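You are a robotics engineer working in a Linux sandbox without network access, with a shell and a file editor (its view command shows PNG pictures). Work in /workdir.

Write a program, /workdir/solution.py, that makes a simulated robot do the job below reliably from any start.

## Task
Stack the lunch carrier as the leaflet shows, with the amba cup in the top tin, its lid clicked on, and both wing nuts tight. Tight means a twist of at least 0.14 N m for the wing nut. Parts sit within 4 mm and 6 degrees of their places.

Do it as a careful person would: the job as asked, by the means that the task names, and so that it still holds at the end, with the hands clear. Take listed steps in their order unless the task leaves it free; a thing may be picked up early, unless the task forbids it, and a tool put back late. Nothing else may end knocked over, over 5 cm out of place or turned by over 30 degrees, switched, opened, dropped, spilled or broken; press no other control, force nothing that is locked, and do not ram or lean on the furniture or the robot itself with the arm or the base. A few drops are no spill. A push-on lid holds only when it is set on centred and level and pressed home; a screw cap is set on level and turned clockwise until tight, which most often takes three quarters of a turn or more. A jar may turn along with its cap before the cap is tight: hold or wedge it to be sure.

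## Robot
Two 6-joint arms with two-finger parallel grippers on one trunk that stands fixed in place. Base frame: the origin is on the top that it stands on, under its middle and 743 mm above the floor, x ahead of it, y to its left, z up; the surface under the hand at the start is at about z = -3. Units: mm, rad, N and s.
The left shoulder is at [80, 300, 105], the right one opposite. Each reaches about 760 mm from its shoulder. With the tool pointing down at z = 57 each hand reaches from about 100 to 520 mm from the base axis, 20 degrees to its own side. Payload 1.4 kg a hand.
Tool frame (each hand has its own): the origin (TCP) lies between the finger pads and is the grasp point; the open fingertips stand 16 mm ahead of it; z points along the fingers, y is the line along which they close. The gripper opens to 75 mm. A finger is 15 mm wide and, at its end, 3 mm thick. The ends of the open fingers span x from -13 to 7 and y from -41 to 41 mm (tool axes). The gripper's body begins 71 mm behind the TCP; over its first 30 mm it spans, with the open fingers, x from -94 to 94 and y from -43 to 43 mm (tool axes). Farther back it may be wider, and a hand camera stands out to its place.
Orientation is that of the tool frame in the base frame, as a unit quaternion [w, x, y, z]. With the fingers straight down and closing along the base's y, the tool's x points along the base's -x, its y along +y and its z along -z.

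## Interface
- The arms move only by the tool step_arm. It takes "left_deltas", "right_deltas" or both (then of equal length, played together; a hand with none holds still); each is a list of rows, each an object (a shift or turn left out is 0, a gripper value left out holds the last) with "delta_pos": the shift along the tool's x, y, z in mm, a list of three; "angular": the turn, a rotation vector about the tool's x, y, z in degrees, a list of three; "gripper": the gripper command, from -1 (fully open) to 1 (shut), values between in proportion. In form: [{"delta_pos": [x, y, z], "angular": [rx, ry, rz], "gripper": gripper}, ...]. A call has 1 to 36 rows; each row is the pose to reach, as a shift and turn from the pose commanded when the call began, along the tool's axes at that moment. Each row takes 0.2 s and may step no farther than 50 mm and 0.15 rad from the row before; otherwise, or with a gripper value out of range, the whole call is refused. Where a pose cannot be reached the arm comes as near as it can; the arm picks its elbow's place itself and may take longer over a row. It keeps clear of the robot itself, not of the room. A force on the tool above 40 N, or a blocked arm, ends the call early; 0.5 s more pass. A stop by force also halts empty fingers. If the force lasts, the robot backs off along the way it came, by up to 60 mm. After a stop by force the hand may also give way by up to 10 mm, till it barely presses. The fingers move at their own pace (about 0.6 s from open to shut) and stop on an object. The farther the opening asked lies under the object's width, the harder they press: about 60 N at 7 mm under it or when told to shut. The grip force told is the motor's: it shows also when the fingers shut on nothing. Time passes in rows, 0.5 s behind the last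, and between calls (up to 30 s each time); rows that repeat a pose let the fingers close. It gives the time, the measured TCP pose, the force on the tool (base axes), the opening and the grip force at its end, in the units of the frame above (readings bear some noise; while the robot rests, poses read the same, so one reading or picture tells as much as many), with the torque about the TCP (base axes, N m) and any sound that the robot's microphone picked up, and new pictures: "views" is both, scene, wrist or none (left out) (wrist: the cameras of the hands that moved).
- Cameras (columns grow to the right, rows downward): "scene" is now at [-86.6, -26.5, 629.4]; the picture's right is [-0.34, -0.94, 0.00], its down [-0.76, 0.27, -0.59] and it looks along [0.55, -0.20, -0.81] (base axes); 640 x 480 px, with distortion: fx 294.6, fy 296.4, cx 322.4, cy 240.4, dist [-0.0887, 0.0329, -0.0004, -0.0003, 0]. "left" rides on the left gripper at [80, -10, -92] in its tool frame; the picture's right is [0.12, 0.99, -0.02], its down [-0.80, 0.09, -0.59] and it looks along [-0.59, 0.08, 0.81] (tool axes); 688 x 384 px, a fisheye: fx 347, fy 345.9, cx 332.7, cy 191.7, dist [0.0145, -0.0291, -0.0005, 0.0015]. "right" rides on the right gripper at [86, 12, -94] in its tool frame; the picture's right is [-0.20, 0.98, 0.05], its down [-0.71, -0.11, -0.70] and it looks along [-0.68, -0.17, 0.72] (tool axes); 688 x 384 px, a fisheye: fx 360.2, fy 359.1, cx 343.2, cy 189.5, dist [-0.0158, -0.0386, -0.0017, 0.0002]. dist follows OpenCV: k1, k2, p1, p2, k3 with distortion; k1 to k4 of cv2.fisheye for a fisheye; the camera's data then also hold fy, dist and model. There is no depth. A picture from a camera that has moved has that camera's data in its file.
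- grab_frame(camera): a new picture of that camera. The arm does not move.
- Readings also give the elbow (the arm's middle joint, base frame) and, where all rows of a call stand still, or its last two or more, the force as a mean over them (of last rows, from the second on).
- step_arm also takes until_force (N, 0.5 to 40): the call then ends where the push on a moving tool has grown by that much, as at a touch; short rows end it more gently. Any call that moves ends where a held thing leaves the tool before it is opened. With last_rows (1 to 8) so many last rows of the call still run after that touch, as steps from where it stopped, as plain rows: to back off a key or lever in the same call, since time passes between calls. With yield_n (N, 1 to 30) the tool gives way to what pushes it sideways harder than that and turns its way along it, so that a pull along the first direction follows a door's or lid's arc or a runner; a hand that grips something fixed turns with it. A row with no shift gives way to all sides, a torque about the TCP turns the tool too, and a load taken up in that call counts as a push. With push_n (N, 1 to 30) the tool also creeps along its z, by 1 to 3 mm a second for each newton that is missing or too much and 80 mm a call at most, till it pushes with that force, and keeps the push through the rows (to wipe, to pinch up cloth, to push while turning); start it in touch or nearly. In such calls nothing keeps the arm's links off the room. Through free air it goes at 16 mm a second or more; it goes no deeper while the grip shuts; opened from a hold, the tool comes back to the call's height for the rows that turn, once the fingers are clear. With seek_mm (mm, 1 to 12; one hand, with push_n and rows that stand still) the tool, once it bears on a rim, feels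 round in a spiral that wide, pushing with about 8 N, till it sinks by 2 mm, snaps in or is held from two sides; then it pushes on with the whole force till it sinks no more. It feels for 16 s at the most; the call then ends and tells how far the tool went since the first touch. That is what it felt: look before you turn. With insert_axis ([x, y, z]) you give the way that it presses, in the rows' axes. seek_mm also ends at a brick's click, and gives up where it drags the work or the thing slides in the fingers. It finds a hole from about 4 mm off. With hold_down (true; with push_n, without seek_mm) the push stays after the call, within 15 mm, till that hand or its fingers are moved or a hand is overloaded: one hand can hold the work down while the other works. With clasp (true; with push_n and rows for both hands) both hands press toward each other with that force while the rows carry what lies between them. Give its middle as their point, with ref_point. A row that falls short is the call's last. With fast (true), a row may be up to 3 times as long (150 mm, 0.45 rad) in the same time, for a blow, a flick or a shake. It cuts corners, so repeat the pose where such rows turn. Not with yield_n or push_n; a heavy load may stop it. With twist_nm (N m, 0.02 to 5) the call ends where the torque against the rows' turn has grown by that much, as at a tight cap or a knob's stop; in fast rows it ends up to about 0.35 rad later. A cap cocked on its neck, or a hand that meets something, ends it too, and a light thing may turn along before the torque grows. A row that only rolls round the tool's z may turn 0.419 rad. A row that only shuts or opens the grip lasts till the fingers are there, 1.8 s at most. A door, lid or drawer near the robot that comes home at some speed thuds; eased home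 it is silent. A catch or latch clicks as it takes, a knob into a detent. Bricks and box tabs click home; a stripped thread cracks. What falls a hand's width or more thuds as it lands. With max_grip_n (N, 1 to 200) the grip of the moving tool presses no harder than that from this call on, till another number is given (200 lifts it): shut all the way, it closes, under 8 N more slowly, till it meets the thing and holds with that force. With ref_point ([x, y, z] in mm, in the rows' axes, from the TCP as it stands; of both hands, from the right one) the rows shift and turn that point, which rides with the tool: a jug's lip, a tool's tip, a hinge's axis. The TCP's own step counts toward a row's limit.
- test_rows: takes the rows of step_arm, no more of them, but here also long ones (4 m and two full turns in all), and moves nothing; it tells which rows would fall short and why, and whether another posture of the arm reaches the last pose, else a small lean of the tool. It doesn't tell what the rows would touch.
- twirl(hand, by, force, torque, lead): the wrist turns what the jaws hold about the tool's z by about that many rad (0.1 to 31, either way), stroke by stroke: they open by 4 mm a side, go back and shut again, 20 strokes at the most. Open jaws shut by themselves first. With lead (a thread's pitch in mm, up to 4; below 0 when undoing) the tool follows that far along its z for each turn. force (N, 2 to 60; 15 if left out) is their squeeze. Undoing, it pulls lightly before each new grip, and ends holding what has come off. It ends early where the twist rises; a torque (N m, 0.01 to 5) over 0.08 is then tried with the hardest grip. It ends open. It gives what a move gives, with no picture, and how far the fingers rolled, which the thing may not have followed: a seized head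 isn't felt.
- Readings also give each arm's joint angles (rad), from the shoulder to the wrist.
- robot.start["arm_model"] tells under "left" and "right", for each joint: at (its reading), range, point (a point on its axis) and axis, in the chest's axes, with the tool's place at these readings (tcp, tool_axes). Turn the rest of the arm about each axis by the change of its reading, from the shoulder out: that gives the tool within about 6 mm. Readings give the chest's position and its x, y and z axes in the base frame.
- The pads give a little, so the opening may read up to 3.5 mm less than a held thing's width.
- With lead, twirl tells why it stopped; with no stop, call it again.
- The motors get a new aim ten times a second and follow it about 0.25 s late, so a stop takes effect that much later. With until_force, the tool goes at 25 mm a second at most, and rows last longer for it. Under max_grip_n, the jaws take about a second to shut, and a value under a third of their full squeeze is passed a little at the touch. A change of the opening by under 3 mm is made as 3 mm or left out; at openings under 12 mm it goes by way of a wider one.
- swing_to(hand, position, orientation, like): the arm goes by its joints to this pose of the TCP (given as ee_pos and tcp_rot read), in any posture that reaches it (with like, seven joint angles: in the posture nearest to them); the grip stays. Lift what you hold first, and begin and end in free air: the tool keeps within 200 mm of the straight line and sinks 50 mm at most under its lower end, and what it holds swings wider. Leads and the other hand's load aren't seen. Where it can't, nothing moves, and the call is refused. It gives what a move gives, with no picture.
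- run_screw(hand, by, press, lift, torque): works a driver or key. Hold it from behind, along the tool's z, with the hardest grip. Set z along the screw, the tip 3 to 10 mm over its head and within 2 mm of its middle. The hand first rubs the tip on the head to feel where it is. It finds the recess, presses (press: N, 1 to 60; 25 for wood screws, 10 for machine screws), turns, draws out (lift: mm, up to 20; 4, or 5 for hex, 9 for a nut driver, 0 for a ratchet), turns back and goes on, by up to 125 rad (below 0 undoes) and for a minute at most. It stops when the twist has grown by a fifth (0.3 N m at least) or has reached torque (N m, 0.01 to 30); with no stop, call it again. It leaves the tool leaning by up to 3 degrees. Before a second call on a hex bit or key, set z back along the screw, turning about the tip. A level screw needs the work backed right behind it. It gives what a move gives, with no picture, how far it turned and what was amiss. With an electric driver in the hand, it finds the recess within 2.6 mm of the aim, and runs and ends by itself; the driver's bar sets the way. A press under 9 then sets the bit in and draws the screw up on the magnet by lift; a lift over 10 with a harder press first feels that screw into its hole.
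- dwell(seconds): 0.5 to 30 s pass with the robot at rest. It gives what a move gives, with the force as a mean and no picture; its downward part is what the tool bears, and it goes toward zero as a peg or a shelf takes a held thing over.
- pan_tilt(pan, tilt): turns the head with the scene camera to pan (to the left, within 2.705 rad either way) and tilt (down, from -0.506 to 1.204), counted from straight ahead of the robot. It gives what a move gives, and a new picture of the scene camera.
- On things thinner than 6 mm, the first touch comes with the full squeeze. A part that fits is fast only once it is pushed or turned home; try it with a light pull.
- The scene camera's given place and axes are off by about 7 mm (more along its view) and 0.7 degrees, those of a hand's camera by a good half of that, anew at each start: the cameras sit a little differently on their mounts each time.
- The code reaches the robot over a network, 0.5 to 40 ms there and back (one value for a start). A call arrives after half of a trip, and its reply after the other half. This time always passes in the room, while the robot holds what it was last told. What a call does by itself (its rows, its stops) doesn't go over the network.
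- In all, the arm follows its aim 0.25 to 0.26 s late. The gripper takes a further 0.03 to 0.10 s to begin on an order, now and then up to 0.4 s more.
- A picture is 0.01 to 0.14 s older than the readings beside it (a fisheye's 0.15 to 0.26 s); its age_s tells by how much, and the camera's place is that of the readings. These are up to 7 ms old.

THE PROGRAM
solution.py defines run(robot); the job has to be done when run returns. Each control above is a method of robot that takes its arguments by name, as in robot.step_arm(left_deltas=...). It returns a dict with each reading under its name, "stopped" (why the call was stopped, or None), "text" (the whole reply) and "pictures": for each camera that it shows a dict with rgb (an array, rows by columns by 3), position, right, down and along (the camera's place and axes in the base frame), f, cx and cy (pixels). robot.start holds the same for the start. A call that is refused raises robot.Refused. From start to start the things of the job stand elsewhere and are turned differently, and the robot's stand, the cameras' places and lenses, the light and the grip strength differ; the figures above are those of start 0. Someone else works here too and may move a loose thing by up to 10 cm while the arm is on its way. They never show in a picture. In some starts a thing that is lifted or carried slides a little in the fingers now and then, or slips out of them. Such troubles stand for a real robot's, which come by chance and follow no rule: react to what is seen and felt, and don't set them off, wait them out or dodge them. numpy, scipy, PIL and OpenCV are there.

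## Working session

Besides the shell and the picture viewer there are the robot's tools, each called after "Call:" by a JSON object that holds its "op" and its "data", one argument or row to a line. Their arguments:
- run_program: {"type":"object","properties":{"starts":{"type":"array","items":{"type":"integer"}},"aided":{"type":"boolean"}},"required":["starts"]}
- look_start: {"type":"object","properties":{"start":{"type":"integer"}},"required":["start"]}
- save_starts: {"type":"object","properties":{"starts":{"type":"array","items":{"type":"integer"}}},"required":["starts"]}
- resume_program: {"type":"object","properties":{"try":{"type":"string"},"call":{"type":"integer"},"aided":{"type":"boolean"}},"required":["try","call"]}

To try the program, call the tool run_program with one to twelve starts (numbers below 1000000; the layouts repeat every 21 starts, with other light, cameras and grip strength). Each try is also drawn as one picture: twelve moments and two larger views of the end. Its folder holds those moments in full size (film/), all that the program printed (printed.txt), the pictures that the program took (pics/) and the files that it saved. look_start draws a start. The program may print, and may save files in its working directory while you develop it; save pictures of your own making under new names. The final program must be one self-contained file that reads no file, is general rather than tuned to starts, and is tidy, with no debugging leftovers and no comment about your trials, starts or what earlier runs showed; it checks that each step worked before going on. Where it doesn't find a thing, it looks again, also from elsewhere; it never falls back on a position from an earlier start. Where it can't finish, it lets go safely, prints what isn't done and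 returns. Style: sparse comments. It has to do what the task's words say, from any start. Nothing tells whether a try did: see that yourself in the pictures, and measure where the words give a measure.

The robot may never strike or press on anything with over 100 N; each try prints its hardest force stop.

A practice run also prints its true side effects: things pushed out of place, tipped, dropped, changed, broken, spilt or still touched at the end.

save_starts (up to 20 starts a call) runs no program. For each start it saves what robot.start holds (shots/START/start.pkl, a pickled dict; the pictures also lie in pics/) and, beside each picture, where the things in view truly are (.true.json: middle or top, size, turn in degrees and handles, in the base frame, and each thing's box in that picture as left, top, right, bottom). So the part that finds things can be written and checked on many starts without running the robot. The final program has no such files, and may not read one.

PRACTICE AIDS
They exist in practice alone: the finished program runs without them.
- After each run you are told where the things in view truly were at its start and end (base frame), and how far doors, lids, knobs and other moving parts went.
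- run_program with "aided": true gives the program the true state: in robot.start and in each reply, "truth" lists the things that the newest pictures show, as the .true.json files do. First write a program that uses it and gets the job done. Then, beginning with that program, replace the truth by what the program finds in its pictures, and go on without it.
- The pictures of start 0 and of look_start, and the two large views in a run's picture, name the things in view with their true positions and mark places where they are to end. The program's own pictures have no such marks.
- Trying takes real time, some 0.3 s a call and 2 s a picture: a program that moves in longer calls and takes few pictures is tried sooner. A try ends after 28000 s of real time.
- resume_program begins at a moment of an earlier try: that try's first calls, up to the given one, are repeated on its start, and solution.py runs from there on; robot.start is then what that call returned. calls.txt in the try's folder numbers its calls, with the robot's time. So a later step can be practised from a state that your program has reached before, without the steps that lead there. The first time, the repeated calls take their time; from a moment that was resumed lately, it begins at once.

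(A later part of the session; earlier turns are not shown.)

```bash
cd /workdir; cat src/1_kin.py src/2_vision.py | cut -c1-200
```

```text
# Geometry and kinematics

SIDE = {"left": 1.0, "right": -1.0}
OTHER = {"left": "right", "right": "left"}
DOWN = np.diag([-1.0, 1.0, -1.0])
UP = np.array([0.0, 0.0, 1.0])
SHOULDER_Z, SHOULDER_OUT, UPPER_ARM, WRIST_DROP = 105.1, 20.0, 264.0, 74.0
FOREARM = np.array([245.0, 0.0, 60.0])
WRIST_IN_TOOL = np.array([-44.0, 0.0, -166.3])
JOINT_LOW = np.array([-2.58, -1.536, -1.536, -3.107, -1.536, -2.059])
JOINT_HIGH = np.array([2.58, 2.059, 1.483, -0.035, 1.536, 2.059])
LINK_MASSES = ((1.4, (0, 0, 130)), (1.0, (120, 0, 55)), (0.47, (20, 0, -55)), (0.4, (0, 0, -35)), (0.7, (-35, 0, -90)))


def norm(v):
    return np.sqrt((np.asarray(v) ** 2).sum(-1))


def wrap(angle, period=2 * np.pi):
    return (angle + period / 2) % period - period / 2


def bearing(v):
    return np.arctan2(v[..., 1], v[..., 0])


def rot(axis, angle):
    angle = np.asarray(angle, float)
    i, j = (axis + 1) % 3, (axis + 2) % 3
    m = np.zeros(angle.shape + (3, 3))
    m[..., axis, axis] = 1
    m[..., i, i] = m[..., j, j] = np.cos(angle)
    m[..., j, i] = np.sin(angle)
    m[..., i, j] = -m[..., j, i]
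    return m


def turn(vector):
    return Rotation.from_rotvec(vector.reshape(-1, 3)).as_matrix().reshape(*vector.shape, 3)


def turn_vector(r):
    return Rotation.from_matrix(r).as_rotvec()


def pose(p=(0, 0, 0), r=np.eye(3)):
    p, r = np.asarray(p, float), np.asarray(r, float)
    t = np.zeros(np.broadcast_shapes(p.shape[:-1], r.shape[:-2]) + (4, 4))
    t[..., :3, :3], t[..., :3, 3], t[..., 3, 3] = r, p, 1
    return t


def raised(height):
    return pose(np.multiply.outer(height, UP))


def spun(angle):
    return pose(r=rot(2, angle))


def inv(t):
    r = np.swapaxes(t[..., :3, :3], -1, -2)
    return pose(-(r @ t[..., :3, 3:])[..., 0], r)


def apply(t, points):
    shift = t[:3, 3] if t.ndim == 2 else t[..., None, :3, 3]
    return np.asarray(points) @ np.swapaxes(t[..., :3, :3], -1, -2) + shift


def shifted(t, step):
    """The pose moved, and turned about its own origin, along the outer axes."""
    return pose(t[..., :3, 3] + step[..., :3], turn(step[..., 3:]) @ t[..., :3, :3])


def step_between(a, b):
    spin = turn_vector(b[..., :3, :3] @ np.swapaxes(a[..., :3, :3], -1, -2))
    return np.concatenate([b[..., :3, 3] - a[..., :3, 3], spin], -1)


def straight(a, b, mm, rad):
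    step = step_between(a, b)
    count = int(max(norm(step[:3]) / mm, norm(step[3:]) / rad)) + 1
    return shifted(a, np.outer(np.arange(1, count + 1) / count, step))


def aim(heading, lean, roll=0.0):
    """Tool axes with the fingers leaning from straight down toward the heading."""
    return rot(2, heading) @ rot(1, -np.asarray(lean)) @ DOWN @ rot(2, roll)


def arm_base(hand):
    return np.array([60.0, 300.0 * SIDE[hand], SHOULDER_Z])


def nearer_hand(point):
    return "left" if point[1] > 0 else "right"


def links(hand, q):
    """Poses of the upper arm, forearm, wrist, hand and tool."""
    r = rot(2, q[..., 0])
    p = arm_base(hand) + SHOULDER_OUT * r[..., 0]
    out = []
    for axis, k, reach in ((1, 1, UP * UPPER_ARM), (1, 2, FOREARM), (1, 3, -UP * WRIST_DROP), (0, 4, UP * 0)):
        r = r @ rot(axis, q[..., k])
        out.append(pose(p, r))
        p = p + r @ reach
    r = r @ rot(2, q[..., 5]) @ DOWN
    return out + [pose(p - r @ WRIST_IN_TOOL, r)]


def fk(hand, q):
    return links(hand, q)[-1]


def ik(hand, tool):
    """Joint angles for tool poses; NaN where they are out of reach."""
    r = tool[..., :3, :3]
    w = tool[..., :3, 3] + r @ WRIST_IN_TOOL - arm_base(hand)
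    yaw = bearing(w)
    m = rot(2, -yaw) @ r @ DOWN
    pitch = wrap(np.arctan2(m[..., 0, 2], m[..., 2, 2]) + 0.8) - 0.8
    x = norm(w[..., :2]) - SHOULDER_OUT + WRIST_DROP * np.sin(pitch)
    z = w[..., 2] + WRIST_DROP * np.cos(pitch)
    fore = norm(FOREARM)
    with np.errstate(invalid="ignore"):
        bend = np.arccos((x ** 2 + z ** 2 - UPPER_ARM ** 2 - fore ** 2) / (2 * UPPER_ARM * fore))
    shoulder = np.arctan2(x, z) - np.arctan2(fore * np.sin(bend), UPPER_ARM + fore * np.cos(bend))
    elbow = bend - np.arctan2(FOREARM[0], FOREARM[2])
    return np.stack([yaw, shoulder, elbow, pitch - shoulder - elbow,
                     -np.arcsin(np.clip(m[..., 1, 2], -1, 1)), bearing(m[..., 1, 1::-1])], -1)


def joint_room(q):
    """Distance to the nearest joint stop, singular posture or fold of the wrist, in rad."""
    room = np.minimum(q - JOINT_LOW, JOINT_HIGH - q).min(-1)
    fore = q[..., 1] + q[..., 2]
    out = (SHOULDER_OUT + UPPER_ARM * np.sin(q[..., 1]) + FOREARM[0] * np.cos(fore) + FOREARM[2] * np.sin(fore)
           - WRIST_DROP * np.sin(fore + q[..., 3]))
    sideways = np.abs(q[..., 4])
    limits = [room, (q[..., 2] + 1.1) / 2, (out - 90) / 200, 1.4 - sideways, np.maximum(-0.24 - q[..., 3], 1.05 - sideways)]
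    return np.nan_to_num(np.min(limits, 0), nan=-1.0)


def joint_lines(hand, frames):
    """Directions of the six joint axes and a point on each."""
    pitch, wrist = frames[0][..., :3, 1], frames[3]
    axes = [np.broadcast_to(UP, pitch.shape), pitch, pitch, pitch, wrist[..., :3, 0], wrist[..., :3, 2]]
    points = [np.broadcast_to(arm_base(hand), pitch.shape)] + [frames[i][..., :3, 3] for i in (0, 1, 2, 3, 3)]
    return np.stack(axes, -2), np.stack(points, -2)


def jacobian(hand, q, point):
    axes, points = joint_lines(hand, links(hand, q))
    return np.hstack([np.cross(axes, point - points), axes]).T


def gravity(hand, q, load):
    """Joint torques from the arm's own weight, and from a load (mass, place in the tool), in N m."""
    frames = links(hand, q)
    axes, points = joint_lines(hand, frames)

    def torque(link, mass, place):
        centre = frames[link][..., :3, :3] @ np.asarray(place, float) + frames[link][..., :3, 3]
        about = (np.cross(centre[..., None, :] - points, -9.81e-3 * mass * UP) * axes).sum(-1)
        return about * (np.arange(6) <= link + 1)

    return sum(torque(i, *link) for i, link in enumerate(LINK_MASSES)), torque(4, *load)


def read_joints(hand, reply):
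    a, s = reply[hand + "_joint angles"], SIDE[hand]
    q = np.array([-s * a[0], a[1], a[3] - np.pi / 2, a[4] - np.pi / 2, s * (a[5] - np.pi / 2), s * a[6]])
    tip = fk(hand, q)[:3, 3]
    jac = jacobian(hand, q, tip)[:3]
    return q + jac.T @ np.linalg.solve(jac @ jac.T + 1e4 * np.eye(3), reply[hand + "_ee_pos"] - tip)

# Cameras and the detector

TINS = ("red", "green", "blue", "cream")
POINT_CLASSES = TINS + ("ear", "tip", "foot", "frame", "knob", "eye", "gripend", "grip", "cup", "cap", "well",
                        "nut", "wing", "hub", "finger", "block", "corner")
CLASSES = POINT_CLASSES + ("rim", "rod", "plate", "cuprim", "capedge", "board")


class Lens:
    def __init__(self, picture):
        self.focal = np.array([picture["f"], picture["fy"]])
        self.centre = np.array([picture["cx"], picture["cy"]])
        self.dist = picture["dist"]
        self.fisheye = picture["model"] == "fisheye"
        self.size = np.array(picture["rgb"].shape[1::-1])

    def pixel(self, p):
        k = self.dist
        if self.fisheye:
            r = norm(p[..., :2]) + 1e-9
            angle = np.arctan2(r, p[..., 2])
            u = np.minimum(angle, 1.3) ** 2
            flat = p[..., :2] * (angle * np.polyval([*k[3::-1], 1], u) / r)[..., None]
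        else:
            x, y = np.moveaxis(p[..., :2] / np.maximum(p[..., 2:], 1e-3), -1, 0)
            u = np.minimum(x * x + y * y, 4)
            g = np.polyval([k[4], k[1], k[0], 1], u)
            flat = np.stack([x * g + 2 * k[2] * x * y + k[3] * (u + 2 * x * x),
                             y * g + 2 * k[3] * x * y + k[2] * (u + 2 * y * y)], -1)
        return flat * self.focal + self.centre

    def ray(self, pixel):
        flat = (pixel - self.centre) / self.focal
        for _ in range(12):
            r = norm(flat)[..., None] + 1e-9
            angle = r if self.fisheye else np.arctan(r)
            ray = np.concatenate([flat * np.sin(angle) / r, np.cos(angle)], -1)
            flat = flat + (pixel - self.pixel(ray)) / self.focal
        return ray

    def shows(self, p, border=0):
        pixel = self.pixel(p)
        return (p[..., 2] > 0.53 * norm(p)) & ((pixel > border) & (pixel < self.size - border)).all(-1)


def camera_pose(picture):
    u, _, v = np.linalg.svd(np.stack([picture["right"], picture["down"], picture["along"]], 1))
    return pose(picture["position"], u @ v)


class Detector:
    """A small U-Net that marks the parts' key points and outlines."""
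    DOWNWARD, UPWARD = (1, 2, 2, 2, 1), (1, 1, 2)

    def __init__(self):
        data, self.layers = lzma.decompress(base64.b85decode("".join(WEIGHTS.split()))), []
        while data:
            rows, columns = map(int, np.frombuffer(data, "<u2", 2))
            step, bias = np.frombuffer(data, "<f2", 2 * columns, 4).astype(np.float32).reshape(2, -1)
            codes = np.frombuffer(data, np.int8, rows * columns, 4 + 4 * columns).reshape(rows, columns)
            self.layers.append((codes * step, bias))
            data = data[4 + (4 + rows) * columns:]

    @staticmethod
    def dense(x, layer):
        return (x.reshape(-1, x.shape[-1]) @ layer[0] + layer[1]).reshape(*x.shape[:-1], -1)

    @staticmethod
    def residual(x, layer):
        h, w, c = x.shape
        flat = np.pad(x, ((1, 2), (1, 1), (0, 0))).reshape(-1, c)
        out = sum(flat[k // 3 * (w + 2) + k % 3:][:h * (w + 2)] @ layer[0][k * c:k * c + c] for k in range(9))
        return np.maximum(x + out.reshape(h, w + 2, c)[:, :w] + layer[1], 0)

    def features(self, rgb):
        x = 2 * np.sqrt(np.pad(rgb, ((0, -rgb.shape[0] % 32), (0, -rgb.shape[1] % 32), (0, 0)))
                        / np.float32(rgb.mean() + 5)) - 2
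        x = np.lib.stride_tricks.sliding_window_view(np.pad(x, ((1, 1), (1, 1), (0, 0)), "edge"), (4, 4, 3))
        x = x[::2, ::2].reshape(len(x) // 2 + 1, -1, 48)
        layers, skips = iter(self.layers), []
        for level, depth in enumerate(self.DOWNWARD):
            if level:
                h, w, c = x.shape
                x = x.reshape(h // 2, 2, w // 2, -1).swapaxes(1, 2).reshape(h // 2, w // 2, -1)
            x = np.maximum(self.dense(x, next(layers)), 0)
            for _ in range(depth):
                x = self.residual(x, next(layers))
            skips.append(x)
        for skip, depth in zip(skips[-2::-1], self.UPWARD):
            x = self.dense(x, next(layers)).reshape(*x.shape[:2], 2, -1).swapaxes(1, 2).reshape(skip.shape)
            x = np.maximum(x + skip, 0)
            for _ in range(depth):
                x = self.residual(x, next(layers))
        return np.maximum(self.dense(x, next(layers)), 0)

    def __call__(self, rgb, upside_down):
        """Rows of class, column, row, score and spread in pixels."""
        features = self.features(rgb[::-1, ::-1] if upside_down else rgb)
        heat = 1 / (1 + np.exp(-np.clip(self.dense(features, self.layers[-2]), -20, 20)))
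        row, column, kind = np.nonzero(heat > 0.15)
        if not len(row):
            return np.zeros((0, 5))
        vote = self.dense(features[row, column], self.layers[-1]).reshape(len(row), -1, 3)[np.arange(len(row)), kind]
        pixel = np.c_[column, row] * 4 + 1.5 + 3 * vote[:, :2]
        if upside_down:
            pixel = np.array(rgb.shape[1::-1]) - 1 - pixel
        score, spread = heat[row, column, kind], np.exp(vote[:, 2])
        votes = np.c_[kind, pixel, score, spread]
        on_curve = kind >= len(POINT_CLASSES)
        found = [*votes[on_curve & (score > 0.5) & (norm(vote[:, :2]) < 0.6)]]
        free, family = ~on_curve, np.maximum(kind, len(TINS) - 1)
        peaks = np.nonzero(free & (score > 0.25) & (score == maximum_filter(heat, (3, 3, 1))[row, column, kind]))[0]
        for i in peaks[np.argsort(-score[peaks])]:
            if free[i]:
                near = free & (family == family[i]) & (norm(pixel - pixel[i]) < 2.5 + 1.5 * spread[i])
                centre = np.average(pixel[near], 0, (score[near] / spread[near]) ** 2)
                found.append([kind[i], *centre, score[i], spread[i]])
                free &= ~near
        return np.reshape(found, (-1, 5))
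```

```bash
cd /workdir; cat src/5_plan.py src/6_rig.py src/7_grips.py
```

```text
# Room to move

OPEN = 75.0
MUST_STAY_LEVEL = TINS + ("cup", "frame")


class Trouble(Exception):
    """A step that did not go as planned."""


class Lost(Trouble):
    """A part that is not where it was thought to be."""


class NoWay(Trouble):
    """A move that was not begun, as there is no room for it."""


class Barred(NoWay):
    """A grip at which the arm would meet the robot."""


def balls(a, b, count, radius):
    return np.c_[np.linspace(a, b, count), np.full(count, radius)]


FINGER = np.vstack([balls((7 - r, r, z), (max(z - 21, -85) + r, r, z), count, r) for z, r, count in (
    (14.5, 1.5, 3), (9, 2, 3), (2, 2.7, 3), (-8, 3.7, 4), (-20, 5, 4), (-33, 7.3, 4), (-47, 10, 4), (-60, 12, 4))])
PALM = np.vstack([balls((-80, y, -80), (-4, y, -80), 5, 12) for y in (-31, 0, 31)] + [
    balls((-84, 0, -100), (-44, 0, -100), 2, 16), balls((-44, 0, -110), (-44, 0, -185), 4, 34)])
LIMBS = (balls((0, 0, 70), (0, 0, 264), 5, 48), balls((10, 0, 45), (245, 0, 60), 6, 46),
         balls((28, 0, -30), (60, 0, -74), 2, 36))
TRUNK = np.vstack([balls((-62, 0, 20), (-90, 0, 620), 12, 70), balls((0, 0, 105), (0, 0, 155), 2, (50, 63))]
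                  + [balls((60, y, 10), (60, y, 105), 2, 70) for y in (300, -300)]
                  + [balls((x, y - 75, -5), (x, y + 75, -5), 5, 46) for x in (45, 75) for y in (300, -300)])


class Space:
    WIDEST_BOARD = 445

    def __init__(self, world):
        self.world, self.board, self.rng = world, None, np.random.default_rng(0)
        self.sides, self.bench = (-640.0, 640.0), (-330.0, 330.0)

    def widen(self):
        """The table is sure to reach as far as the arms' feet and the tins; other work may stand beyond the parts."""
        across = {name: self.world.pose(name)[1, 3] for name in self.world.parent}
        sides = [*self.sides, *(y + np.sign(y) * 110 for y in across.values())]
        bench = [*self.bench, *(across.get(name, 0) for name in TINS)]
        self.sides, self.bench = (min(sides), max(sides)), (min(bench), max(bench))

    def hand_balls(self, hand, gap):
        mount = self.world.mount[hand]
        camera = apply(mount, (0, 0, -13))
        fingers = [(FINGER + (0, gap / 2, 0, 0)) * (1, s, 1, 1) for s in (1, -1)]
        out = np.vstack([*fingers, PALM, balls((-10, 0, -120), camera, 6, 9), [*camera, 21]])
        out[:, 3] += 0.03 * norm(out[:, :3] - 16 * UP)
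        return out

    def arm_balls(self, hand, q, gap=None):
        frames = self.world.stand(hand) @ links(hand, q + self.world.joint_error(hand, q))
        groups = [*zip(frames, LIMBS), (frames[-1], self.hand_balls(hand, self.world.gap[hand] if gap is None else gap))]
        return (np.concatenate([apply(frame, group[:, :3]) for frame, group in groups], -2),
                np.concatenate([group[:, 3] for _, group in groups]), frames[-1])

    def distance(self, points, skip=(), moved=None, table=True):
        """From points to the nearest part or piece of furniture; moved gives other poses for parts."""
        world, flat = self.world, points.reshape(-1, 3)
        x, y, z = flat.T
        beyond = np.maximum(np.min([y - self.sides[0], self.sides[1] - y], 0), z - 300)
        far = np.minimum(np.min([z - world.table + (4 if table else 100), 790 - x, beyond], 0), 100)
        for name in world.parent.keys() - set(skip):
            local = apply(inv(moved[name] if moved and name in moved else world.pose(name)), flat) / world.scale
            shell = PARTS[name].shell
            near = np.nonzero(((local > shell.min(0) - 90) & (local < shell.max(0) + 90)).all(-1))[0]
            far[near] = np.minimum(far[near], PARTS[name].distance(local[near]) * world.scale)
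        if self.board:
            place, half, wall = self.board
            x, y, z = apply(inv(place), flat).T
            far = np.min([far, wall - y, np.max([np.abs(x) - half, (0.59 * z - y) / 1.16 - 8, z - 290], 0)], 0)
        return far.reshape(points.shape[:-1])

    def clearance(self, hand, q, gap=None, skip=(), moved=None, cargo=True, other=None, table=True):
        """The least gap round the arm and its load, for each posture; other: where the other arm will be."""
        world, name = self.world, self.world.held(hand)
        points, radii, tool = self.arm_balls(hand, q, gap)
        if name and cargo:
            shell = apply(tool @ world.relative(name, hand), PARTS[name].shell * world.scale)
            points, radii = np.concatenate([points, shell], -2), np.r_[radii, np.ones(shell.shape[-2])]
        far = self.distance(points, (*skip, name), moved, table)
        partner = OTHER[hand]
        beside, size, _ = self.arm_balls(partner, np.reshape(world.q[partner] if other is None else other, (-1, 6)))
        big = size > 9
        robot = np.vstack([np.c_[beside[:, big].reshape(-1, 3), np.tile(size[big] + 32, len(beside))], TRUNK])
        squares = (points ** 2).sum(-1)[..., None] + (robot[:, :3] ** 2).sum(-1) - 2 * points @ robot[:, :3].T
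        body = (np.sqrt(np.abs(squares)) - robot[:, 3]).min(-1)
        body[..., :3] = 100
        return (np.minimum(far, body) - radii).min(-1)

    def fits(self, hand, tools, room=0.12, **options):
        """Clearance at each tool pose; very low where the joints have no room."""
        q = self.world.joints(hand, tools)
        ok = joint_room(q) > room
        out = np.full(ok.shape, -1e3)
        if ok.any():
            out[ok] = np.concatenate([self.clearance(hand, part, **options)
                                      for part in np.array_split(q[ok], ok.sum() // 200 + 1)])
        return out

    def find_board(self):
        """Fit the leaflet's foot line and the wall behind it; its ends may be hidden, but no part lies under it."""
        points = self.world.board_points[:, :2]
        if len(points) < 20:
            return
        a, b = points[self.rng.integers(len(points), size=(2, 300))]
        across = (b - a)[:, ::-1] * (1, -1) / (norm(b - a)[:, None] + 1e-9)
        inside = (np.abs(((points - a[:, None]) * across[:, None]).sum(-1)) < 12) & (norm(b - a) > 40)[:, None]
        points = points[inside[inside.sum(-1).argmax()]]
        if len(points) < 20:
            return
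        middle = points.mean(0)
        back = np.linalg.svd(points - middle, full_matrices=False)[2][1]
        place = pose((*middle, self.world.table), rot(2, bearing(back * np.sign(back @ middle)) - np.pi / 2))
        low, high = np.percentile((points - middle) @ place[:2, 0], (0.5, 99.5))
        x, y, _ = apply(inv(place), np.reshape([self.world.pose(name)[:3, 3] for name in self.world.parent], (-1, 3))).T
        self.board, ends = None, []
        for end, s in ((low, -1), (high, 1)):
            sight = np.linspace(apply(place, (end + 20 * s, 0, 5)), self.world.head[:3, 3], 60)
            hidden = high - low < 370 or self.distance(sight[sight[:, 0] < 770], table=False).min() < 8
            most = 10 + hidden * max(self.WIDEST_BOARD - (high - low), 0)
            ends.append(end + s * np.clip(np.min(s * (x - end) - 42, where=(y > -25) & (s * x > 0), initial=most), 5, most))
        low, high = ends
        self.board = place @ pose(((low + high) / 2, 0, 0)), (high - low) / 2, np.max(y + 70, initial=110)

    def route(self, hand, goal, gap=None, margin=34):
        """The legs of a way to the goal, as postures: trees grow from both ends until they meet."""
        world, name, rng = self.world, self.world.held(hand), self.rng
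        ends = np.array([world.q[hand], goal])
        if joint_room(goal) < 0:
            raise NoWay("out of reach")
        gap = max(world.gap[hand], gap or 0)
        least, tools = self.clearance(hand, ends, gap) - 2, world.tool(hand, ends)
        level = name in MUST_STAY_LEVEL
        room = min(0.06, joint_room(ends).min() - 0.01)

        def free(q):
            gone = norm(apply(fk(hand, q)[:, None] - fk(hand, ends), PALM[::4, :3] * (1, 3, 1) + 80 * UP)).max(-1)
            need = np.minimum(margin, (least + gone * max(margin, 22) / 200).min(-1))
            ok = joint_room(q) > room
            if ok.any():
                ok[ok] = self.clearance(hand, q[ok], gap) >= need[ok]
            return ok

        def line(a, b):
            q = np.linspace(a, b, int(np.abs(a - b).max() / 0.03) + 3)
            if not level:
                return q
            path = fk(hand, q)
            up = path[:, 2, :3]
            return ik(hand, path @ pose(r=turn(np.cross(np.linspace(up[0], up[-1], len(q)), up))))

        def grow(tree, target):
            branch = min(tree, key=lambda path: norm((path[-1] - target) * (2, 2, 2, 1, 1, 0.6)) * rng.uniform(1, 3))
            postures = line(branch[-1], target)
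            ok = free(postures)
            if ok.all() or ok.argmin() > 2:
                tree.append(branch + [target if ok.all() else postures[ok.argmin() * 3 // 4]])
            return ok.all()

        def targets():
            yield ends[0]
            for lift in (25, 50, 100, 180):
                yield from world.joints(hand, raised(lift) @ tools[::-1])
            for reach in (0.4, 0.7, 1, 1, 1.5, 1.5):
                size = reach * rng.random((500, 1))
                step = size * rng.normal(size=(500, 6)) * spread(130, (0, 0, 1) if level else (0.5, 0.5, 1))
                step[:, 2] += 100 * size[:, 0]
                swing = pose(arm_base(hand)) @ spun(size[:, 0] * rng.normal(size=500)) @ pose(-arm_base(hand))
                tries = world.joints(hand, swing @ shifted(tools[rng.integers(2, size=500)], step))
                yield from tries[free(tries)][:50]

        trees = [[ends[0]]], [[ends[1]]]
        for count, target in enumerate(targets()):
            if joint_room(target) > room:
                grow(trees[count % 2], target)
                if grow(trees[1 - count % 2], trees[count % 2][-1][-1]):
                    break
        else:
            if margin > 10:
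                return self.route(hand, goal, gap, max(margin - 12, 10))
            raise NoWay("no free way for the %s arm" % hand)
        corners = trees[0][-1] + trees[1][-1][::-1]
        path, legs = np.vstack([line(a, b) for a, b in zip(corners, corners[1:])]), []
        while len(path) > 1:
            far = next((i for i in range(len(path) - 1, 4, -4) if free(line(path[0], path[i])).all()), 0)
            legs.append(line(path[0], path[far]) if far else path[:5])
            path = path[far or 4:]
        return legs

    def viewpoints(self, hand, point, distance, elevation, sights=(), other=None):
        """Tool poses, best first, from which the hand's camera sees the point, if possible across these lines of sight."""
        world, rng, count = self.world, self.rng, 30000
        far = distance * rng.uniform(1, 1.6, count) ** 2
        slope = np.minimum(rng.uniform(elevation[0] - 0.2, elevation[1] + 0.3, count), 1.5)
        axes = aim(rng.uniform(-np.pi, np.pi, count), np.pi / 2 - slope)
        eyes = pose(point - axes[..., 2] * far[:, None], axes @ rot(2, rng.uniform(-np.pi, np.pi, count))
                    @ rot(0, rng.uniform(-0.32, -0.08, count)) @ rot(1, rng.uniform(-0.3, 0.3, count)))
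        tools = eyes @ inv(world.camera(hand)) @ world.pose(hand)
        q = world.joints(hand, tools)
        cost = 2 * far / distance + 0.3 * norm(q - world.q[hand]) + 8 * np.abs(slope - np.clip(slope, *elevation))
        cost += sum(6 * (axes[..., 2] @ sight / norm(sight)) ** 4 for sight in sights)
        within, best = np.nonzero(joint_room(q) > 0.12)[0], []
        for batch in np.array_split(within[np.argsort(cost[within])], 16):
            best += [*batch[self.fits(hand, tools[batch], gap=OPEN, other=other) > 24]]
            if len(best) > 120:
                break
        best, partner = np.array(best, int), OTHER[hand]
        screens, size, tool = self.arm_balls(partner, world.q[partner] if other is None else other[0])
        load = {name: tool @ world.relative(name, partner) for name in [world.held(partner)] if name}
        ways = eyes[best, None, :3, 3] - point
        rays = point + np.geomspace(10, distance - 20, 24)[:, None] * ways / norm(ways)[..., None]
        cost[best] += 10 * (norm(rays[..., None, :] - screens) < size + 2).any((-1, -2))
        cost[best] += 10 * (self.distance(rays, ("frame", *NUTS), load) < 0).any(-1)
        return tools[best[np.argsort(cost[best])]]

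# Moving the arms

def parked(hand):
    return pose((250, 480 * SIDE[hand], 230), aim(0.75 * SIDE[hand], 0.6))


def lifted(hand):
    return pose((320, 300 * SIDE[hand], 290), aim(0, 1.0))


def as_rows(start, tools):
    steps = step_between(pose(), inv(start) @ tools)
    return [{"delta_pos": step[:3].tolist(), "angular": np.degrees(step[3:]).tolist()} for step in steps]


class Rig:
    FRICTION = np.array([4, 13, 14, 14, 13, 12]) * 1e-3
    STIFFNESS = np.array([80, 80, 80, 40, 10, 10.0])
    JUMP = np.array([2.5, 3.5, 2.5, 2.2, 2.2, 3]) * 1e-3
    SUBSETS = (np.arange(64)[:, None] >> np.arange(6)) & 1

    def __init__(self, robot):
        self.robot, self.world, self.reply = robot, World(robot.start), robot.start
        self.space = Space(self.world)
        self.command = {hand: fk(hand, self.world.q[hand]) for hand in SIDE}
        self.lead = {hand: np.outer((-1, 1), self.FRICTION) for hand in SIDE}
        self.adrift, self.sounds = set(SIDE), ""

    def note(self, reply):
        self.reply = reply
        self.world.read(reply)
        self.sounds += "".join(line for line in reply["text"].splitlines() if line.startswith("heard"))
        return reply

    def heard(self, *words):
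        return any(word in self.sounds for word in words)

    def look(self, *cameras):
        """Take pictures; tells how much of each part they showed."""
        views = [self.world.see(camera, self.robot.grab_frame(camera=camera)["pictures"][camera]) for camera in cameras]
        return {name: sum(view[name] for view in views) for name in PARTS}

    def gaze(self, pan, tilt):
        reply = self.robot.pan_tilt(pan=float(np.clip(pan, -2.7, 2.7)), tilt=float(np.clip(tilt, 0.3, 1.2)))
        return self.world.see("scene", self.note(reply)["pictures"]["scene"])

    def face(self, point):
        way = point - self.world.head[:3, 3]
        return self.gaze(bearing(way), np.arctan2(-way[2], norm(way[:2])))

    def anchor(self, hand):
        """Command the pose outright: rows count from the commanded pose, which is unknown at first and after a stop."""
        q = self.world.q[hand]
        tool = self.command[hand] = fk(hand, q - self.sag(hand, q))
        orientation = np.roll(Rotation.from_matrix(tool[:3, :3]).as_quat(), 1)
        self.adrift.add(hand)
        with suppress(self.robot.Refused):
            if not self.note(self.robot.swing_to(hand=hand, position=tool[:3, 3].tolist(), orientation=orientation.tolist(),
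                                                 like=list(self.reply[hand + "_joint angles"])))["stopped"]:
                self.adrift.remove(hand)

    def sag(self, hand, q):
        return gravity(hand, q, self.world.load(hand))[1] / self.STIFFNESS

    def send(self, hand, postures, gap=None, **options):
        tools = [self.command[hand]]
        if np.isnan(postures).any():
            raise Trouble("out of reach")
        for tool in fk(hand, np.clip(postures, JOINT_LOW + 0.01, JOINT_HIGH - 0.01)):
            tools += [*straight(tools[-1], tool, 48, 0.145)]
        for first in range(1, len(tools), 36):
            part = np.array(tools[first:first + 36])
            rows = as_rows(self.command[hand], part)
            if gap is not None:
                rows[0]["gripper"] = float(np.clip(1 - 2 * gap / OPEN, -1, 1))
            reply = self.note(self.robot.step_arm(**{hand + "_deltas": rows}, **options))
            self.command[hand] = part[-1]
            if reply["stopped"] or "out of reach" in reply["text"]:
                for side in SIDE:
                    self.anchor(side)
                raise Trouble(reply["stopped"] or "the %s arm fell short" % hand)
        return self.reply

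    def follow(self, hand, postures, rest=2, learn=False, **options):
        """Pass through these readings, commanding each joint ahead by what its friction takes."""
        start, lead = self.world.q[hand], self.lead[hand]
        way, reached = np.zeros(postures.shape), start
        for i, posture in enumerate(postures):
            way[i] = np.sign(posture - reached) * (np.abs(posture - reached) > 0.0015)
            reached = np.where(way[i] != 0, posture, reached)
        commands = postures - self.sag(hand, postures) + lead.mean(0) + way * (lead[1] - lead[0]) / 2
        reply = self.send(hand, np.vstack([commands] + [commands[-1]] * rest), **options)
        if learn:
            short = np.clip(postures[-1] - self.world.q[hand], -0.012, 0.012)
            stuck = np.abs(self.world.q[hand] - start) < 0.3 * np.abs(postures[-1] - start)
            short = np.where(stuck & (way[-1] != 0), way[-1] * np.maximum(np.abs(short), 0.004), short)
            lead += short * np.where(way[-1] == [[-1], [1]], 0.6, 0.25 * (way[-1] != 0))
            lead.clip(np.outer((-2.3, -0.3), self.FRICTION), np.outer((0.3, 2.3), self.FRICTION), lead)
        return reply

    def past_slack(self, hand, postures):
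        """The readings that bring the links where these would without the gears' play."""
        world = self.world
        steps = postures - world.q[hand]
        play = np.maximum(world.x[world.slot[hand, "play"]], 0)
        return postures + play * (world.slack[hand] * np.abs(np.clip(steps / 0.002, -1, 1)) + np.clip(steps / 0.002, -1, 1))

    def slide(self, hand, tool, mm=12, rad=0.07, learn=False, start=None):
        postures = self.world.joints(hand, straight(self.world.pose(hand) if start is None else start, tool, mm, rad))
        if joint_room(postures).min() < -0.02:
            raise NoWay("out of reach")
        return self.follow(hand, self.past_slack(hand, postures), learn=learn)

    def nudge(self, hand, step, point, tolerance):
        """Make a small step about the point with as few joints as will do, since each one moves by jerks."""
        if norm(step[:3]) > 25:
            raise Trouble("things lie otherwise than expected")
        q = self.world.q[hand]
        jac, wish = self.world.jacobian(hand, point) / tolerance[:, None], step / tolerance
        used = jac * self.SUBSETS[:, None]
        moves = np.linalg.solve(used.swapaxes(1, 2) @ used + 100 * np.eye(6), (wish @ used)[..., None])[..., 0]
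        cost = norm(wish - moves @ jac.T) ** 2 + self.SUBSETS @ (norm(jac.T) * self.JUMP) ** 2
        move = moves[1 + cost[1:].argmin()]
        move = np.sign(move) * np.clip(np.abs(move), 0.002, 0.1)
        return self.follow(hand, self.past_slack(hand, q + move[None]), learn=True)

    def push(self, hand, force):
        """Bear on what the fingertips touch, by commanding each joint beyond it as far as its stiffness needs."""
        q = self.world.q[hand]
        torques = jacobian(hand, q, apply(fk(hand, q), 16 * UP))[:3].T @ force / 1e3
        goal = q + torques / self.STIFFNESS + np.tanh(torques / self.STIFFNESS / 0.02) * self.FRICTION
        return self.send(hand, np.vstack([np.linspace(ik(hand, self.command[hand]), goal, 4)[1:], goal, goal]))

    def travel(self, hand, tool, gap=None, rest=3, **options):
        pace, postures = 0.7 if self.world.held(hand) else 1.0, []
        for leg in self.space.route(hand, self.world.joints(hand, tool), gap, **options):
            tools = fk(hand, leg)
            steps = step_between(tools[:-1], tools[1:])
            rows = np.max([norm(steps[:, :3]) / 42, norm(steps[:, 3:]) / 0.13,
                           np.abs(np.diff(leg, axis=0)).max(-1) / 0.16], 0).cumsum() / pace
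            marks = np.r_[np.arange(1, rows[-1] - 0.5), max(rows[-1] - 0.3, rows[-1] / 2), rows[-1]]
            postures += zip(*(np.interp(marks, np.r_[0, rows], joint) for joint in leg.T))
        self.follow(hand, np.array(postures), rest, gap=gap)
        if hand in self.adrift:
            self.anchor(hand)

    def go_and_see(self, hand, point, *view):
        for tool in self.space.viewpoints(hand, point, *view)[:15:5]:
            with suppress(NoWay):
                return self.travel(hand, tool, OPEN)
        raise NoWay("no place to look from")

    def jaws(self, hand, gap, **options):
        self.send(hand, ik(hand, self.command[hand])[None].repeat(2, 0), gap, **options)
        return self.world.gap[hand]

    def withdraw(self, hand, direction, distance=40):
        """Go straight that way, as far as there is room."""
        tool = self.world.pose(hand)
        path = straight(tool, pose(direction * max(distance, 0)) @ tool, 5, 1)
        clear = self.space.fits(hand, path, -0.01, cargo=False)
        count = np.argmin([*(clear > np.clip(clear[0], -50, 4) - 6), False])
        if count:
            self.slide(hand, path[count - 1])

    def reaches(self, hand, tool):
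        """Ask the robot, which knows its own body best, about a pose a little nearer to it."""
        tool = fk(hand, self.world.joints(hand, tool))
        ways = TRUNK[:, :3] - tool[:3, 3]
        way = ways[(norm(ways) - TRUNK[:, 3]).argmin()]
        rows = as_rows(self.command[hand], pose(9 * way / norm(way)) @ tool[None])
        return "no clear posture" not in self.robot.test_rows(**{hand + "_deltas": rows})["text"]

    def park(self, hand):
        if norm((parked(hand) - self.world.pose(hand))[:3, 3]) > 40:
            self.travel(hand, parked(hand), rest=1)

    def park_both(self):
        with suppress(Trouble):
            self.park("left")
        self.park("right")
        self.park("left")

# Grips

BEST_GRIP = 33
SWEET_SPOT = np.array([320.0, 0.0])


class Grip:
    """Tool poses on a part, as (way of holding, turn by which the part looks the same)."""

    def __init__(self, ways, turns, width, spare, force, seat_turns=None):
        self.place, self.axes, self.depth, self.cost = (np.array(column, float) for column in zip(*ways))
        self.turns, self.seat_turns = (spun(np.arange(n) * 2 * np.pi / n) for n in (turns, seat_turns or turns))
        self.width, self.spare, self.force = width, spare, force

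    def tools(self, scale, seated=False):
        return (self.seat_turns if seated else self.turns) @ (pose(self.place * scale, self.axes) @ raised(-self.depth))[:, None]


def round_grip(z, width, force):
    ways = [((0, 0, z), aim(0, lean), 11, 4 * abs(lean - 0.35)) for lean in np.linspace(-0.44, 0.84, 17)]
    return Grip(ways, 24, width, 18, force)


TIN_GRIP = Grip([(rot(2, side * angle) @ (0, side * TIN_RADIUS, 42), aim(side * angle, lean), 10, 6 * abs(lean - 0.5))
                 for side in (1, -1) for angle in np.arange(-1.0, 1.05, 0.2) for lean in np.arange(0.35, 1.05, 0.13)],
                2, 3, 22, 200)
BY_THE_WINGS = [((0, 0, WING_Z), aim(np.pi / 2, side * lean), 12.5, 3 * abs(lean - 1.45))
                for side in (1, -1) for lean in np.arange(0.4, 2.35, 0.1)]
BY_THE_ENDS = [((0, 0, 10), rot(0, -np.pi / 2) @ aim(side + slant, lean), 12.5, 4 + 4 * abs(slant) + lean)
               for side in (0, np.pi) for slant in np.linspace(-0.8, 0.8, 5) for lean in np.linspace(0, 0.76, 7)]
NUT_GRIP = Grip(BY_THE_WINGS + BY_THE_ENDS, 2, 32, 16, 40, 36)
GRIPS = {
    "frame": Grip([((ROD_X, 0, z), aim(heading, lean), 4, abs(lean - 1.2) + z / 100) for z in (85, 130, 175)
                   for heading in (1.3, 1.6, 1.9, -1.3, -1.6, -1.9) for lean in (1.05, 1.2, 1.35)], 2, 5.6, 34, 200),
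    **dict.fromkeys(TINS, TIN_GRIP), **dict.fromkeys(NUTS, NUT_GRIP),
    "cup": round_grip(20, 42, 25), "cap": round_grip(7.5, 49, 20), "lid": round_grip(23, 25, 200),
    "handle": Grip([((0, 0, GRIP_Z), rot(1, tilt) @ aim(np.pi / 2, lean), 6, 3 * abs(lean - 0.6) + 4 * abs(tilt))
                    for lean in np.arange(0.2, 1.0, 0.1) for tilt in np.linspace(-0.4, 0.4, 5)], 2, 16, 24, 200),
}
EAR_GRIP = Grip([((-ROD_X, 0, PLATE_TOP + level * TIN_PITCH + EAR_Z), aim(heading, lean), 10,
                  4 * abs(heading) + 4 * abs(lean - 1.2) + level)
                 for level in (2, 3) for heading in np.linspace(-0.3, 0.3, 5) for lean in np.arange(0.9, 1.5, 0.1)],
                1, 23, 22, 200)

Seat = namedtuple("Seat", "base x z entry")
SEATS = {  # on which part each one ends, where, and the height at which it first meets its guide
    **{name: Seat("frame", 0, PLATE_TOP + i * TIN_PITCH, ROD_TOP - EAR_Z + EAR_HALF) for i, name in enumerate(TINS)},
    "cup": Seat("cream", 0, 7, 14), "cap": Seat("cup", 0, 21, 27), "lid": Seat("cream", 0, 41, 46),
    "handle": Seat("frame", 0, 203, ROD_TOP),
    NUTS[0]: Seat("frame", ROD_X, 214.5, ROD_TOP), NUTS[1]: Seat("frame", -ROD_X, 214.5, ROD_TOP),
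}
```

```bash
cd /workdir; cat src/8_handling.py
```

```text
# Finding, taking and setting down

def count_alike(tools, others, mm, rad):
    return sum((norm(tools[..., :3, 3] - other[:3, 3]) < mm) & ((tools * other)[..., :3, :3].sum((-1, -2)) > 3 - rad ** 2)
               for other in others)


def intrusion(hand, tools):
    """How far the wrist comes into the room that the other arm needs for watching."""
    wrist = (tools @ pose(WRIST_IN_TOOL))[..., :2, 3]
    return np.maximum(300 - norm(wrist - arm_base(OTHER[hand])[:2]), 0)


class Handler:
    def __init__(self, robot):
        self.rig = Rig(robot)
        self.world, self.space = self.rig.world, self.rig.space
        self.failed, self.barred = [], {hand: [] for hand in SIDE}

    def sweep(self, pans=(-1.15, -0.4, 0.4, 1.15), tilt=0.95):
        """Look over the table with the head; tells how well each part was seen at best."""
        views = [self.rig.gaze(pan, tilt) for pan in pans]
        self.space.find_board()
        self.space.widen()
        return {name: max(view[name] for view in views) for name in PARTS}

    def survey(self):
        """Look over the table with the arms in three places, as they hide much of it; then seek what is missing."""
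        rig = self.rig
        self.sweep()
        for hand in SIDE:
            rig.anchor(hand)
            rig.look(hand)
        for place in (lifted, parked):
            for hand in SIDE:
                with suppress(Trouble):
                    rig.travel(hand, place(hand))
                rig.look(hand)
            self.sweep()
        for name in PARTS:
            with suppress(Trouble):
                if name not in self.world.parent:
                    self.search(name)
                elif name in SMALL:
                    self.confirm(name)

    def inspect(self, point, distance, elevation=(0.75, 1.45)):
        hand = nearer_hand(point)
        self.rig.park(OTHER[hand])
        self.rig.go_and_see(hand, point, distance, elevation)
        return self.rig.look(hand)

    def search(self, name):
        """Find a loose part anew: with the head, else with the hands from where it was last seen outward."""
        world = self.world
        last = world.pose(name)[:2, 3] if name in world.parent else np.array([300.0, 0.0])
        self.rig.park_both()
        world.forget(name)
        for pan, tilt in self.space.rng.uniform((-0.3, 0.7), (0.3, 1.1), (3, 2)):
            if self.sweep(np.linspace(-1.3, 1.3, 5) + pan, tilt)[name] > 1.5 and name not in SMALL:
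                return
            if name in world.parent:
                break
        spots = np.mgrid[130:600:190, -700:701:200].reshape(2, -1).T
        spots = spots[self.space.distance(np.c_[spots, np.full(len(spots), 400)]) > 0]
        spots = [last, *spots[np.argsort(norm(spots - last))]]
        for _ in range(40):
            if not spots:
                break
            guess = world.pose(name)[:2, 3] if name in world.parent else None
            with suppress(Trouble):
                if guess is None:
                    self.inspect(np.r_[spots.pop(0), world.table], 280)
                elif self.inspect(np.r_[guess, world.table], 200)[name] > 1.2:
                    return
            if guess is not None:
                world.forget(name)
        raise Trouble("the %s is nowhere to be seen" % name)

    def confirm(self, name):
        """Take a close look at a small loose part, and seek it if it is not there."""
        self.world.doubt(name, on_table(8, 0.4))
        with suppress(NoWay):
            if all(self.inspect(self.world.pose(name)[:3, 3], far)[name] < 1.2 for far in (200, 260)):
                self.search(name)

    def opening(self, name):
        return GRIPS[name].width * self.world.scale + GRIPS[name].spare

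    def holds(self, name, hand):
        width = GRIPS[name].width * self.world.scale
        return (8 if name in NUTS else max(width - 6, 0.7)) < self.world.gap[hand] < width + 4

    def hidden(self, name, hand, place, tools):
        """Whether other things hide a small part at this place from the hand's camera."""
        sights = np.linspace(apply(place, 9 * UP), (tools @ self.world.mount[hand])[..., :3, 3], 20)[1:]
        return name in SMALL and self.space.distance(sights, (name,), table=False).min(0) < 2

    def grip_scores(self, name, hand, place, rise=12, seated=False):
        """How good each grip is with the part at this place and up to so much higher; below zero where it will not do."""
        tools = place @ GRIPS[name].tools(self.world.scale, seated)
        away = ik(OTHER[hand], parked(OTHER[hand]))
        lifts = np.linspace(0, rise, int(rise / 50) + 2)
        room = np.min([joint_room(self.world.joints(hand, raised(lift) @ tools)) for lift in lifts], 0)
        score = np.where(room > 0.07, BEST_GRIP + 30 * np.minimum(room - 0.3, 0) - GRIPS[name].cost[:, None], -1e3)
        for lift in (*lifts, rise + 35):
            ok = score > 0
            clear = self.space.fits(hand, raised(lift) @ tools[ok], 0.03, gap=self.opening(name), moved={name: place}, other=away)
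            score[ok] += np.clip(clear - 8, -12, 0) / (3 if lift else 1.5) - 1e3 * (clear < 0) * (lift <= rise)
        tools = tools[score > 0]
        score[score > 0] -= intrusion(hand, tools) / 25 if seated else 6 * self.hidden(name, hand, place, tools @ raised(-15))
        return score

    def rise(self, name):
        """How far the part has to rise to come free."""
        return 12 + (self.world.parent[name] != "table" and (SEATS[name].entry - SEATS[name].z) * self.world.scale + 8)

    def take_scores(self, name, hand):
        place = self.world.pose(name)
        tools = place @ GRIPS[name].tools(self.world.scale)
        return (self.grip_scores(name, hand, place, self.rise(name))
                - 3 * count_alike(tools, self.failed, 25, 0.4) - 1e3 * count_alike(tools, self.barred[hand], 12, 0.2))

    def at_hand(self, name, least=0):
        return any(self.take_scores(name, hand).max() > least for hand in SIDE)

    def close_in(self, hand, target, cameras):
        rig, world = self.rig, self.world
        if norm((target() - world.pose(hand))[:3, 3]) > 35:
            raise Trouble("things lie otherwise than expected")
        rig.slide(hand, target(), 5, learn=True)
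        for _ in range(4):
            rig.look(*cameras)
            step = step_between(world.pose(hand) @ raised(12), target() @ raised(12))
            if norm(step[:3]) < 1.8:
                break
            rig.nudge(hand, step, apply(world.pose(hand), 12 * UP), spread(1, 0.03))

    def approach(self, name, hand, tool):
        """From where to come to a grip: along the fingers, which keeps the part in view, or else more from above."""
        ways = np.linspace(-tool[:3, 2], UP, 4)
        ways = np.vstack([ways, ways[1] + ring(0.5, 0, 9)[1:]])
        path = pose(np.multiply.outer((15, 30, 45), ways)) @ tool
        clear = np.minimum(self.space.fits(hand, path, 0.03, gap=self.opening(name)).min(0), 8)
        hidden = self.hidden(name, hand, self.world.pose(name), path[-1])
        return ways[(clear - 3 * norm(ways - ways[0]) - 6 * hidden).argmax()]

    def pick(self, name, hand, grip):
        rig, world = self.rig, self.world
        planned, rise, loose = world.pose(name) @ grip, self.rise(name), world.parent[name] == "table"

        def target():
            tools = world.pose(name) @ GRIPS[name].turns @ grip
            return tools[norm(step_between(planned, tools)[:, 3:]).argmin()]

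        rig.park(OTHER[hand])
        if not rig.reaches(hand, planned):
            self.barred[hand].append(planned)
            raise Barred("the arm would meet the robot")
        self.failed.append(planned)
        way = self.approach(name, hand, planned)
        rig.travel(hand, pose(45 * way) @ planned, self.opening(name))
        world.doubt(name, on_table(4, 0.05))
        for height in (22, 10, 0):
            if name == "frame":
                rig.face(target()[:3, 3])
            seen, change = rig.look(hand)[name], step_between(planned, target())
            if seen < 0.6 and height == 22 and not self.hidden(name, hand, world.pose(name), world.pose(hand)):
                raise (Lost if loose else Trouble)("the %s is not to be seen" % name)
            if norm(change[:3]) > 25 or norm(change[3:]) > 0.35:
                raise Trouble("the %s lies otherwise than expected" % name)
            if height:
                rig.slide(hand, pose(height * way) @ target())
        self.close_in(hand, target, (hand,))
        rig.jaws(hand, 0, max_grip_n=GRIPS[name].force)
        if not self.holds(name, hand):
            rig.jaws(hand, self.opening(name))
            world.doubt(name, on_table(8, 0.3))
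            raise Trouble("the fingers missed the %s" % name)
        world.attach(name, hand, spread(3, 0.06))
        rig.look(hand)
        self.failed.pop()
        rig.withdraw(hand, UP, max(rise, 40))
        self.look_at_load(name, hand)
        self.check_hold(name, hand)

    def look_at_load(self, name, hand):
        """See how the part lies in the fingers now. The frame may slide along its rod, which only the head can see."""
        self.world.doubt(name, spread(1.2, 0.035))
        if name == "frame":
            self.world.doubt_height(name, 25)
            self.rig.face(self.world.pose(name)[:3, 3])
        self.rig.look(hand)

    def check_hold(self, name, hand):
        if not self.holds(name, hand):
            raise Trouble("the %s slipped" % name)

    def best_turn(self, name, hand, place, turns, lifts):
        """The turn of the held part at which the arm has most room at this place."""
        tools = place @ turns @ self.world.relative(hand, name)
        room = np.min([joint_room(self.world.joints(hand, raised(lift) @ tools)) for lift in lifts], 0)
        away = ik(OTHER[hand], parked(OTHER[hand]))
        low, high = (self.space.fits(hand, raised(lift) @ tools, 0.03, gap=self.opening(name), cargo=False, other=away)
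                     for lift in (0, lifts[-1]))
        score = np.minimum(low, 12) + np.minimum(high, 30) / 3 + 40 * np.minimum(room, 0.3) - 1e3 * (room < 0.03)
        if score.max() < -3:
            raise Trouble("no room to set the %s down" % name)
        return turns[(score - intrusion(hand, tools) / 25 - 1e3 * (score < -3)).argmax()]

    def bring(self, name, hand, place, **options):
        return self.rig.slide(hand, place @ self.world.relative(hand, name), **options)

    def release(self, name, hand, parent):
        rig, world = self.rig, self.world
        world.attach(name, parent, spread(2, 0.03))
        rig.follow(hand, world.q[hand][None])
        rig.jaws(hand, self.opening(name) - 4)

    def lower(self, name, hand, place):
        """Bring the held part down on the table; tells whether it got there."""
        rig, world = self.rig, self.world
        place = place @ self.best_turn(name, hand, place, GRIPS[name].turns, (0, 25))
        rig.travel(hand, raised(25) @ place @ world.relative(hand, name))
        for height in (10, -2):
            self.look_at_load(name, hand)
            try:
                self.bring(name, hand, raised(height) @ place, mm=max(height, 4))
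            except NoWay:
                rig.withdraw(hand, -UP, 13)
        self.look_at_load(name, hand)
        return apply(world.pose(name), PARTS[name].shell)[:, 2].min() < world.table + 10 or not self.holds(name, hand)

    def leave(self, name, hand):
        self.release(name, hand, "table")
        self.world.settle(name, 4, 0.1)
        self.rig.withdraw(hand, -self.world.pose(hand)[:3, 2] if name == "frame" else UP)
        self.rig.look(hand)

    def free_places(self, name, centre, count):
        """Resting poses with room round them, at random but mostly near the centre."""
        world, space, part = self.world, self.space, PARTS[name]
        spots = centre + space.rng.normal(size=(5000, 2)) * np.linspace(4, 17, 5000)[:, None] ** 2
        bases = np.min([norm(spots - arm_base(hand)[:2]) for hand in SIDE], 0)
        spots = spots[((spots > (140, space.bench[0])) & (spots < (520, space.bench[1]))).all(-1) & (bases > 200)]
        yaws = space.rng.uniform(-np.pi, np.pi, len(spots))
        places = pose(np.c_[spots, np.full(len(spots), world.table)], rot(2, yaws))
        footprint = np.unique(apply(part.rest, part.shell * world.scale) * (1, 1, 0), axis=0)
        for height in (8, EAR_Z):
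            outline = apply(raised(height) @ places, footprint)
            places = places[space.distance(outline, (name,), table=False).min(-1) > 30]
        return places[:count] @ part.rest

    def shift(self, name, places, worth):
        """Carry the part to the best of the places that a hand can bring it to."""
        take = {hand: self.take_scores(name, hand) for hand in SIDE}
        best = 0.0, None
        for i in np.argsort(worth)[::-1]:
            if worth[i] + 2 * BEST_GRIP < best[0]:
                break
            for hand in (hand for hand in SIDE if take[hand].max() > 0):
                scores = take[hand] + self.grip_scores(name, hand, places[i]).max(-1)[:, None] + worth[i]
                if scores.max() > best[0]:
                    best = scores.max(), (hand, np.unravel_index(scores.argmax(), scores.shape), places[i])
        if not best[1]:
            raise Lost("there is no way to move the %s" % name)
        hand, grip, place = best[1]
        self.pick(name, hand, GRIPS[name].tools(self.world.scale)[grip])
        if not self.lower(name, hand, place):
            self.rig.withdraw(hand, UP)
            raise Trouble("the %s does not come down on the table" % name)
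        self.leave(name, hand)

    def drag(self, name):
        """Draw a low part that no grip reaches into the open, with shut fingertips behind it."""
        rig, world = self.rig, self.world
        hand, behind = nearer_hand(world.pose(name)[:3, 3]), 18 if name in NUTS else 36

        def spot():
            return apply(world.pose(name), 8 * UP) * (1, 1, 0) + (world.table + 4) * UP

        out = (spot() - arm_base(hand)) * (1, 1, 0)
        pulls = np.vstack([ring(length, 0, 17)[1:] for length in (90, 55, 30)])
        gain = np.array([self.grip_scores(name, hand, pose(pull) @ world.pose(name)).max() for pull in pulls])
        if norm(out) > 620:
            gain = np.where(pulls @ out < -0.9 * norm(out) * norm(pulls), np.maximum(gain, 1) + 30 * (name == "cap"), gain)
        useful = np.nonzero((gain > 0) & (np.abs(spot() + pulls)[:, 1] < max(abs(spot()[1]) + 1, 450)))[0].repeat(1000)
        pulls, gain = pulls[useful], gain[useful]
        swerve, lean, roll = self.space.rng.uniform((-1, 0.1, -1.6), (1, 1.15, 1.6), (len(pulls), 3)).T
        swerve *= 0.3 if norm(out) > 560 else 2
        tips = pose(-behind * pulls / norm(pulls)[:, None], aim(bearing(out) + swerve, lean, roll)) @ raised(-16)
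        score = gain + norm(pulls) / 15 + 4 * np.cos(2 * roll) ** 2
        for count, step in enumerate((0 * UP, pulls, pulls * 0.55, pulls * 0.1, 25 * UP)):
            ok = score > 0
            clear = self.space.fits(hand, (pose(spot() + step) @ tips)[ok], 0.06, gap=0, skip=(name,), table=not count)
            score[ok] = (score[ok] + np.minimum(clear, 20) / 3) * (clear > 2 * bool(count))
        if not score.any():
            raise Lost("the %s is out of reach" % name)
        tip, pull = tips[score.argmax()], pulls[score.argmax()]

        def target(above):
            return pose(spot() + above * UP) @ tip

        rig.park(OTHER[hand])
        rig.jaws(hand, 0, max_grip_n=20)
        rig.travel(hand, target(25))
        world.doubt(name, on_table(4, 0.05))
        if rig.look(hand)[name] < 0.6:
            raise Lost("the %s is not to be seen" % name)
        self.close_in(hand, partial(target, 12), (hand,))
        start = target(-7)
        rig.slide(hand, start, 4)
        rig.slide(hand, pose(pull) @ start, 6, start=start)
        world.lay(name, world.pose(name)[:3, 3] + 0.9 * pull, bearing(world.pose(name)[:3, 0]), 25, 1)
        rig.withdraw(hand, UP)
        self.confirm(name)

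    def stage(self, name, later):
        """Move the part to where a hand can take it in a way that suits its seat."""
        if name in SMALL + ("cup",) and not self.at_hand(name):
            return self.drag(name)
        here = self.world.pose(name)[:2, 3]
        places = self.free_places(name, (300, here[1] / 2), 2000)
        places = places[norm(places[:, :2, 3] - SWEET_SPOT) > 190][:80]
        worth = [max((self.grip_scores(name, hand, place).max(-1) + later[hand]).max() for hand in SIDE)
                 for place in places]
        spots = places[:, :2, 3]
        self.shift(name, places, np.maximum(worth, 15 - norm(spots - (300, 0)) / 40) - norm(spots - here) / 150)

    def take(self, name, later):
        """Pick the part up, given each hand's scores at the seat for the ways of holding it. Tells the hand."""
        fair = max(scores.max() for scores in later.values()) - 5 - len(self.failed)
        later = {hand: np.where(scores > fair, scores, -1e3) for hand, scores in later.items()}
        for _ in range(6):
            scores = np.array([self.take_scores(name, hand) + later[hand][:, None] for hand in SIDE])
            if scores.max() > 0:
                side, way, spin = np.unravel_index(scores.argmax(), scores.shape)
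                hand = list(SIDE)[side]
                self.pick(name, hand, GRIPS[name].tools(self.world.scale)[way, spin])
                return hand
            self.stage(name, later)
        raise Trouble("no grip suits the %s" % name)

    def put_aside(self, name, hand):
        """Set a held part on the table, as near as there is room."""
        world = self.world
        places = self.free_places(name, world.pose(name)[:2, 3], 300)
        tools = places @ world.relative(hand, name)
        fits = [self.space.fits(hand, raised(lift) @ tools, gap=self.opening(name), cargo=False) for lift in (2, 25)]
        if np.min(fits, 0).max() < 0:
            raise Trouble("no room to put the %s aside" % name)
        self.lower(name, hand, places[np.argmax(np.min(fits, 0) >= 0)])
        self.leave(name, hand)
```

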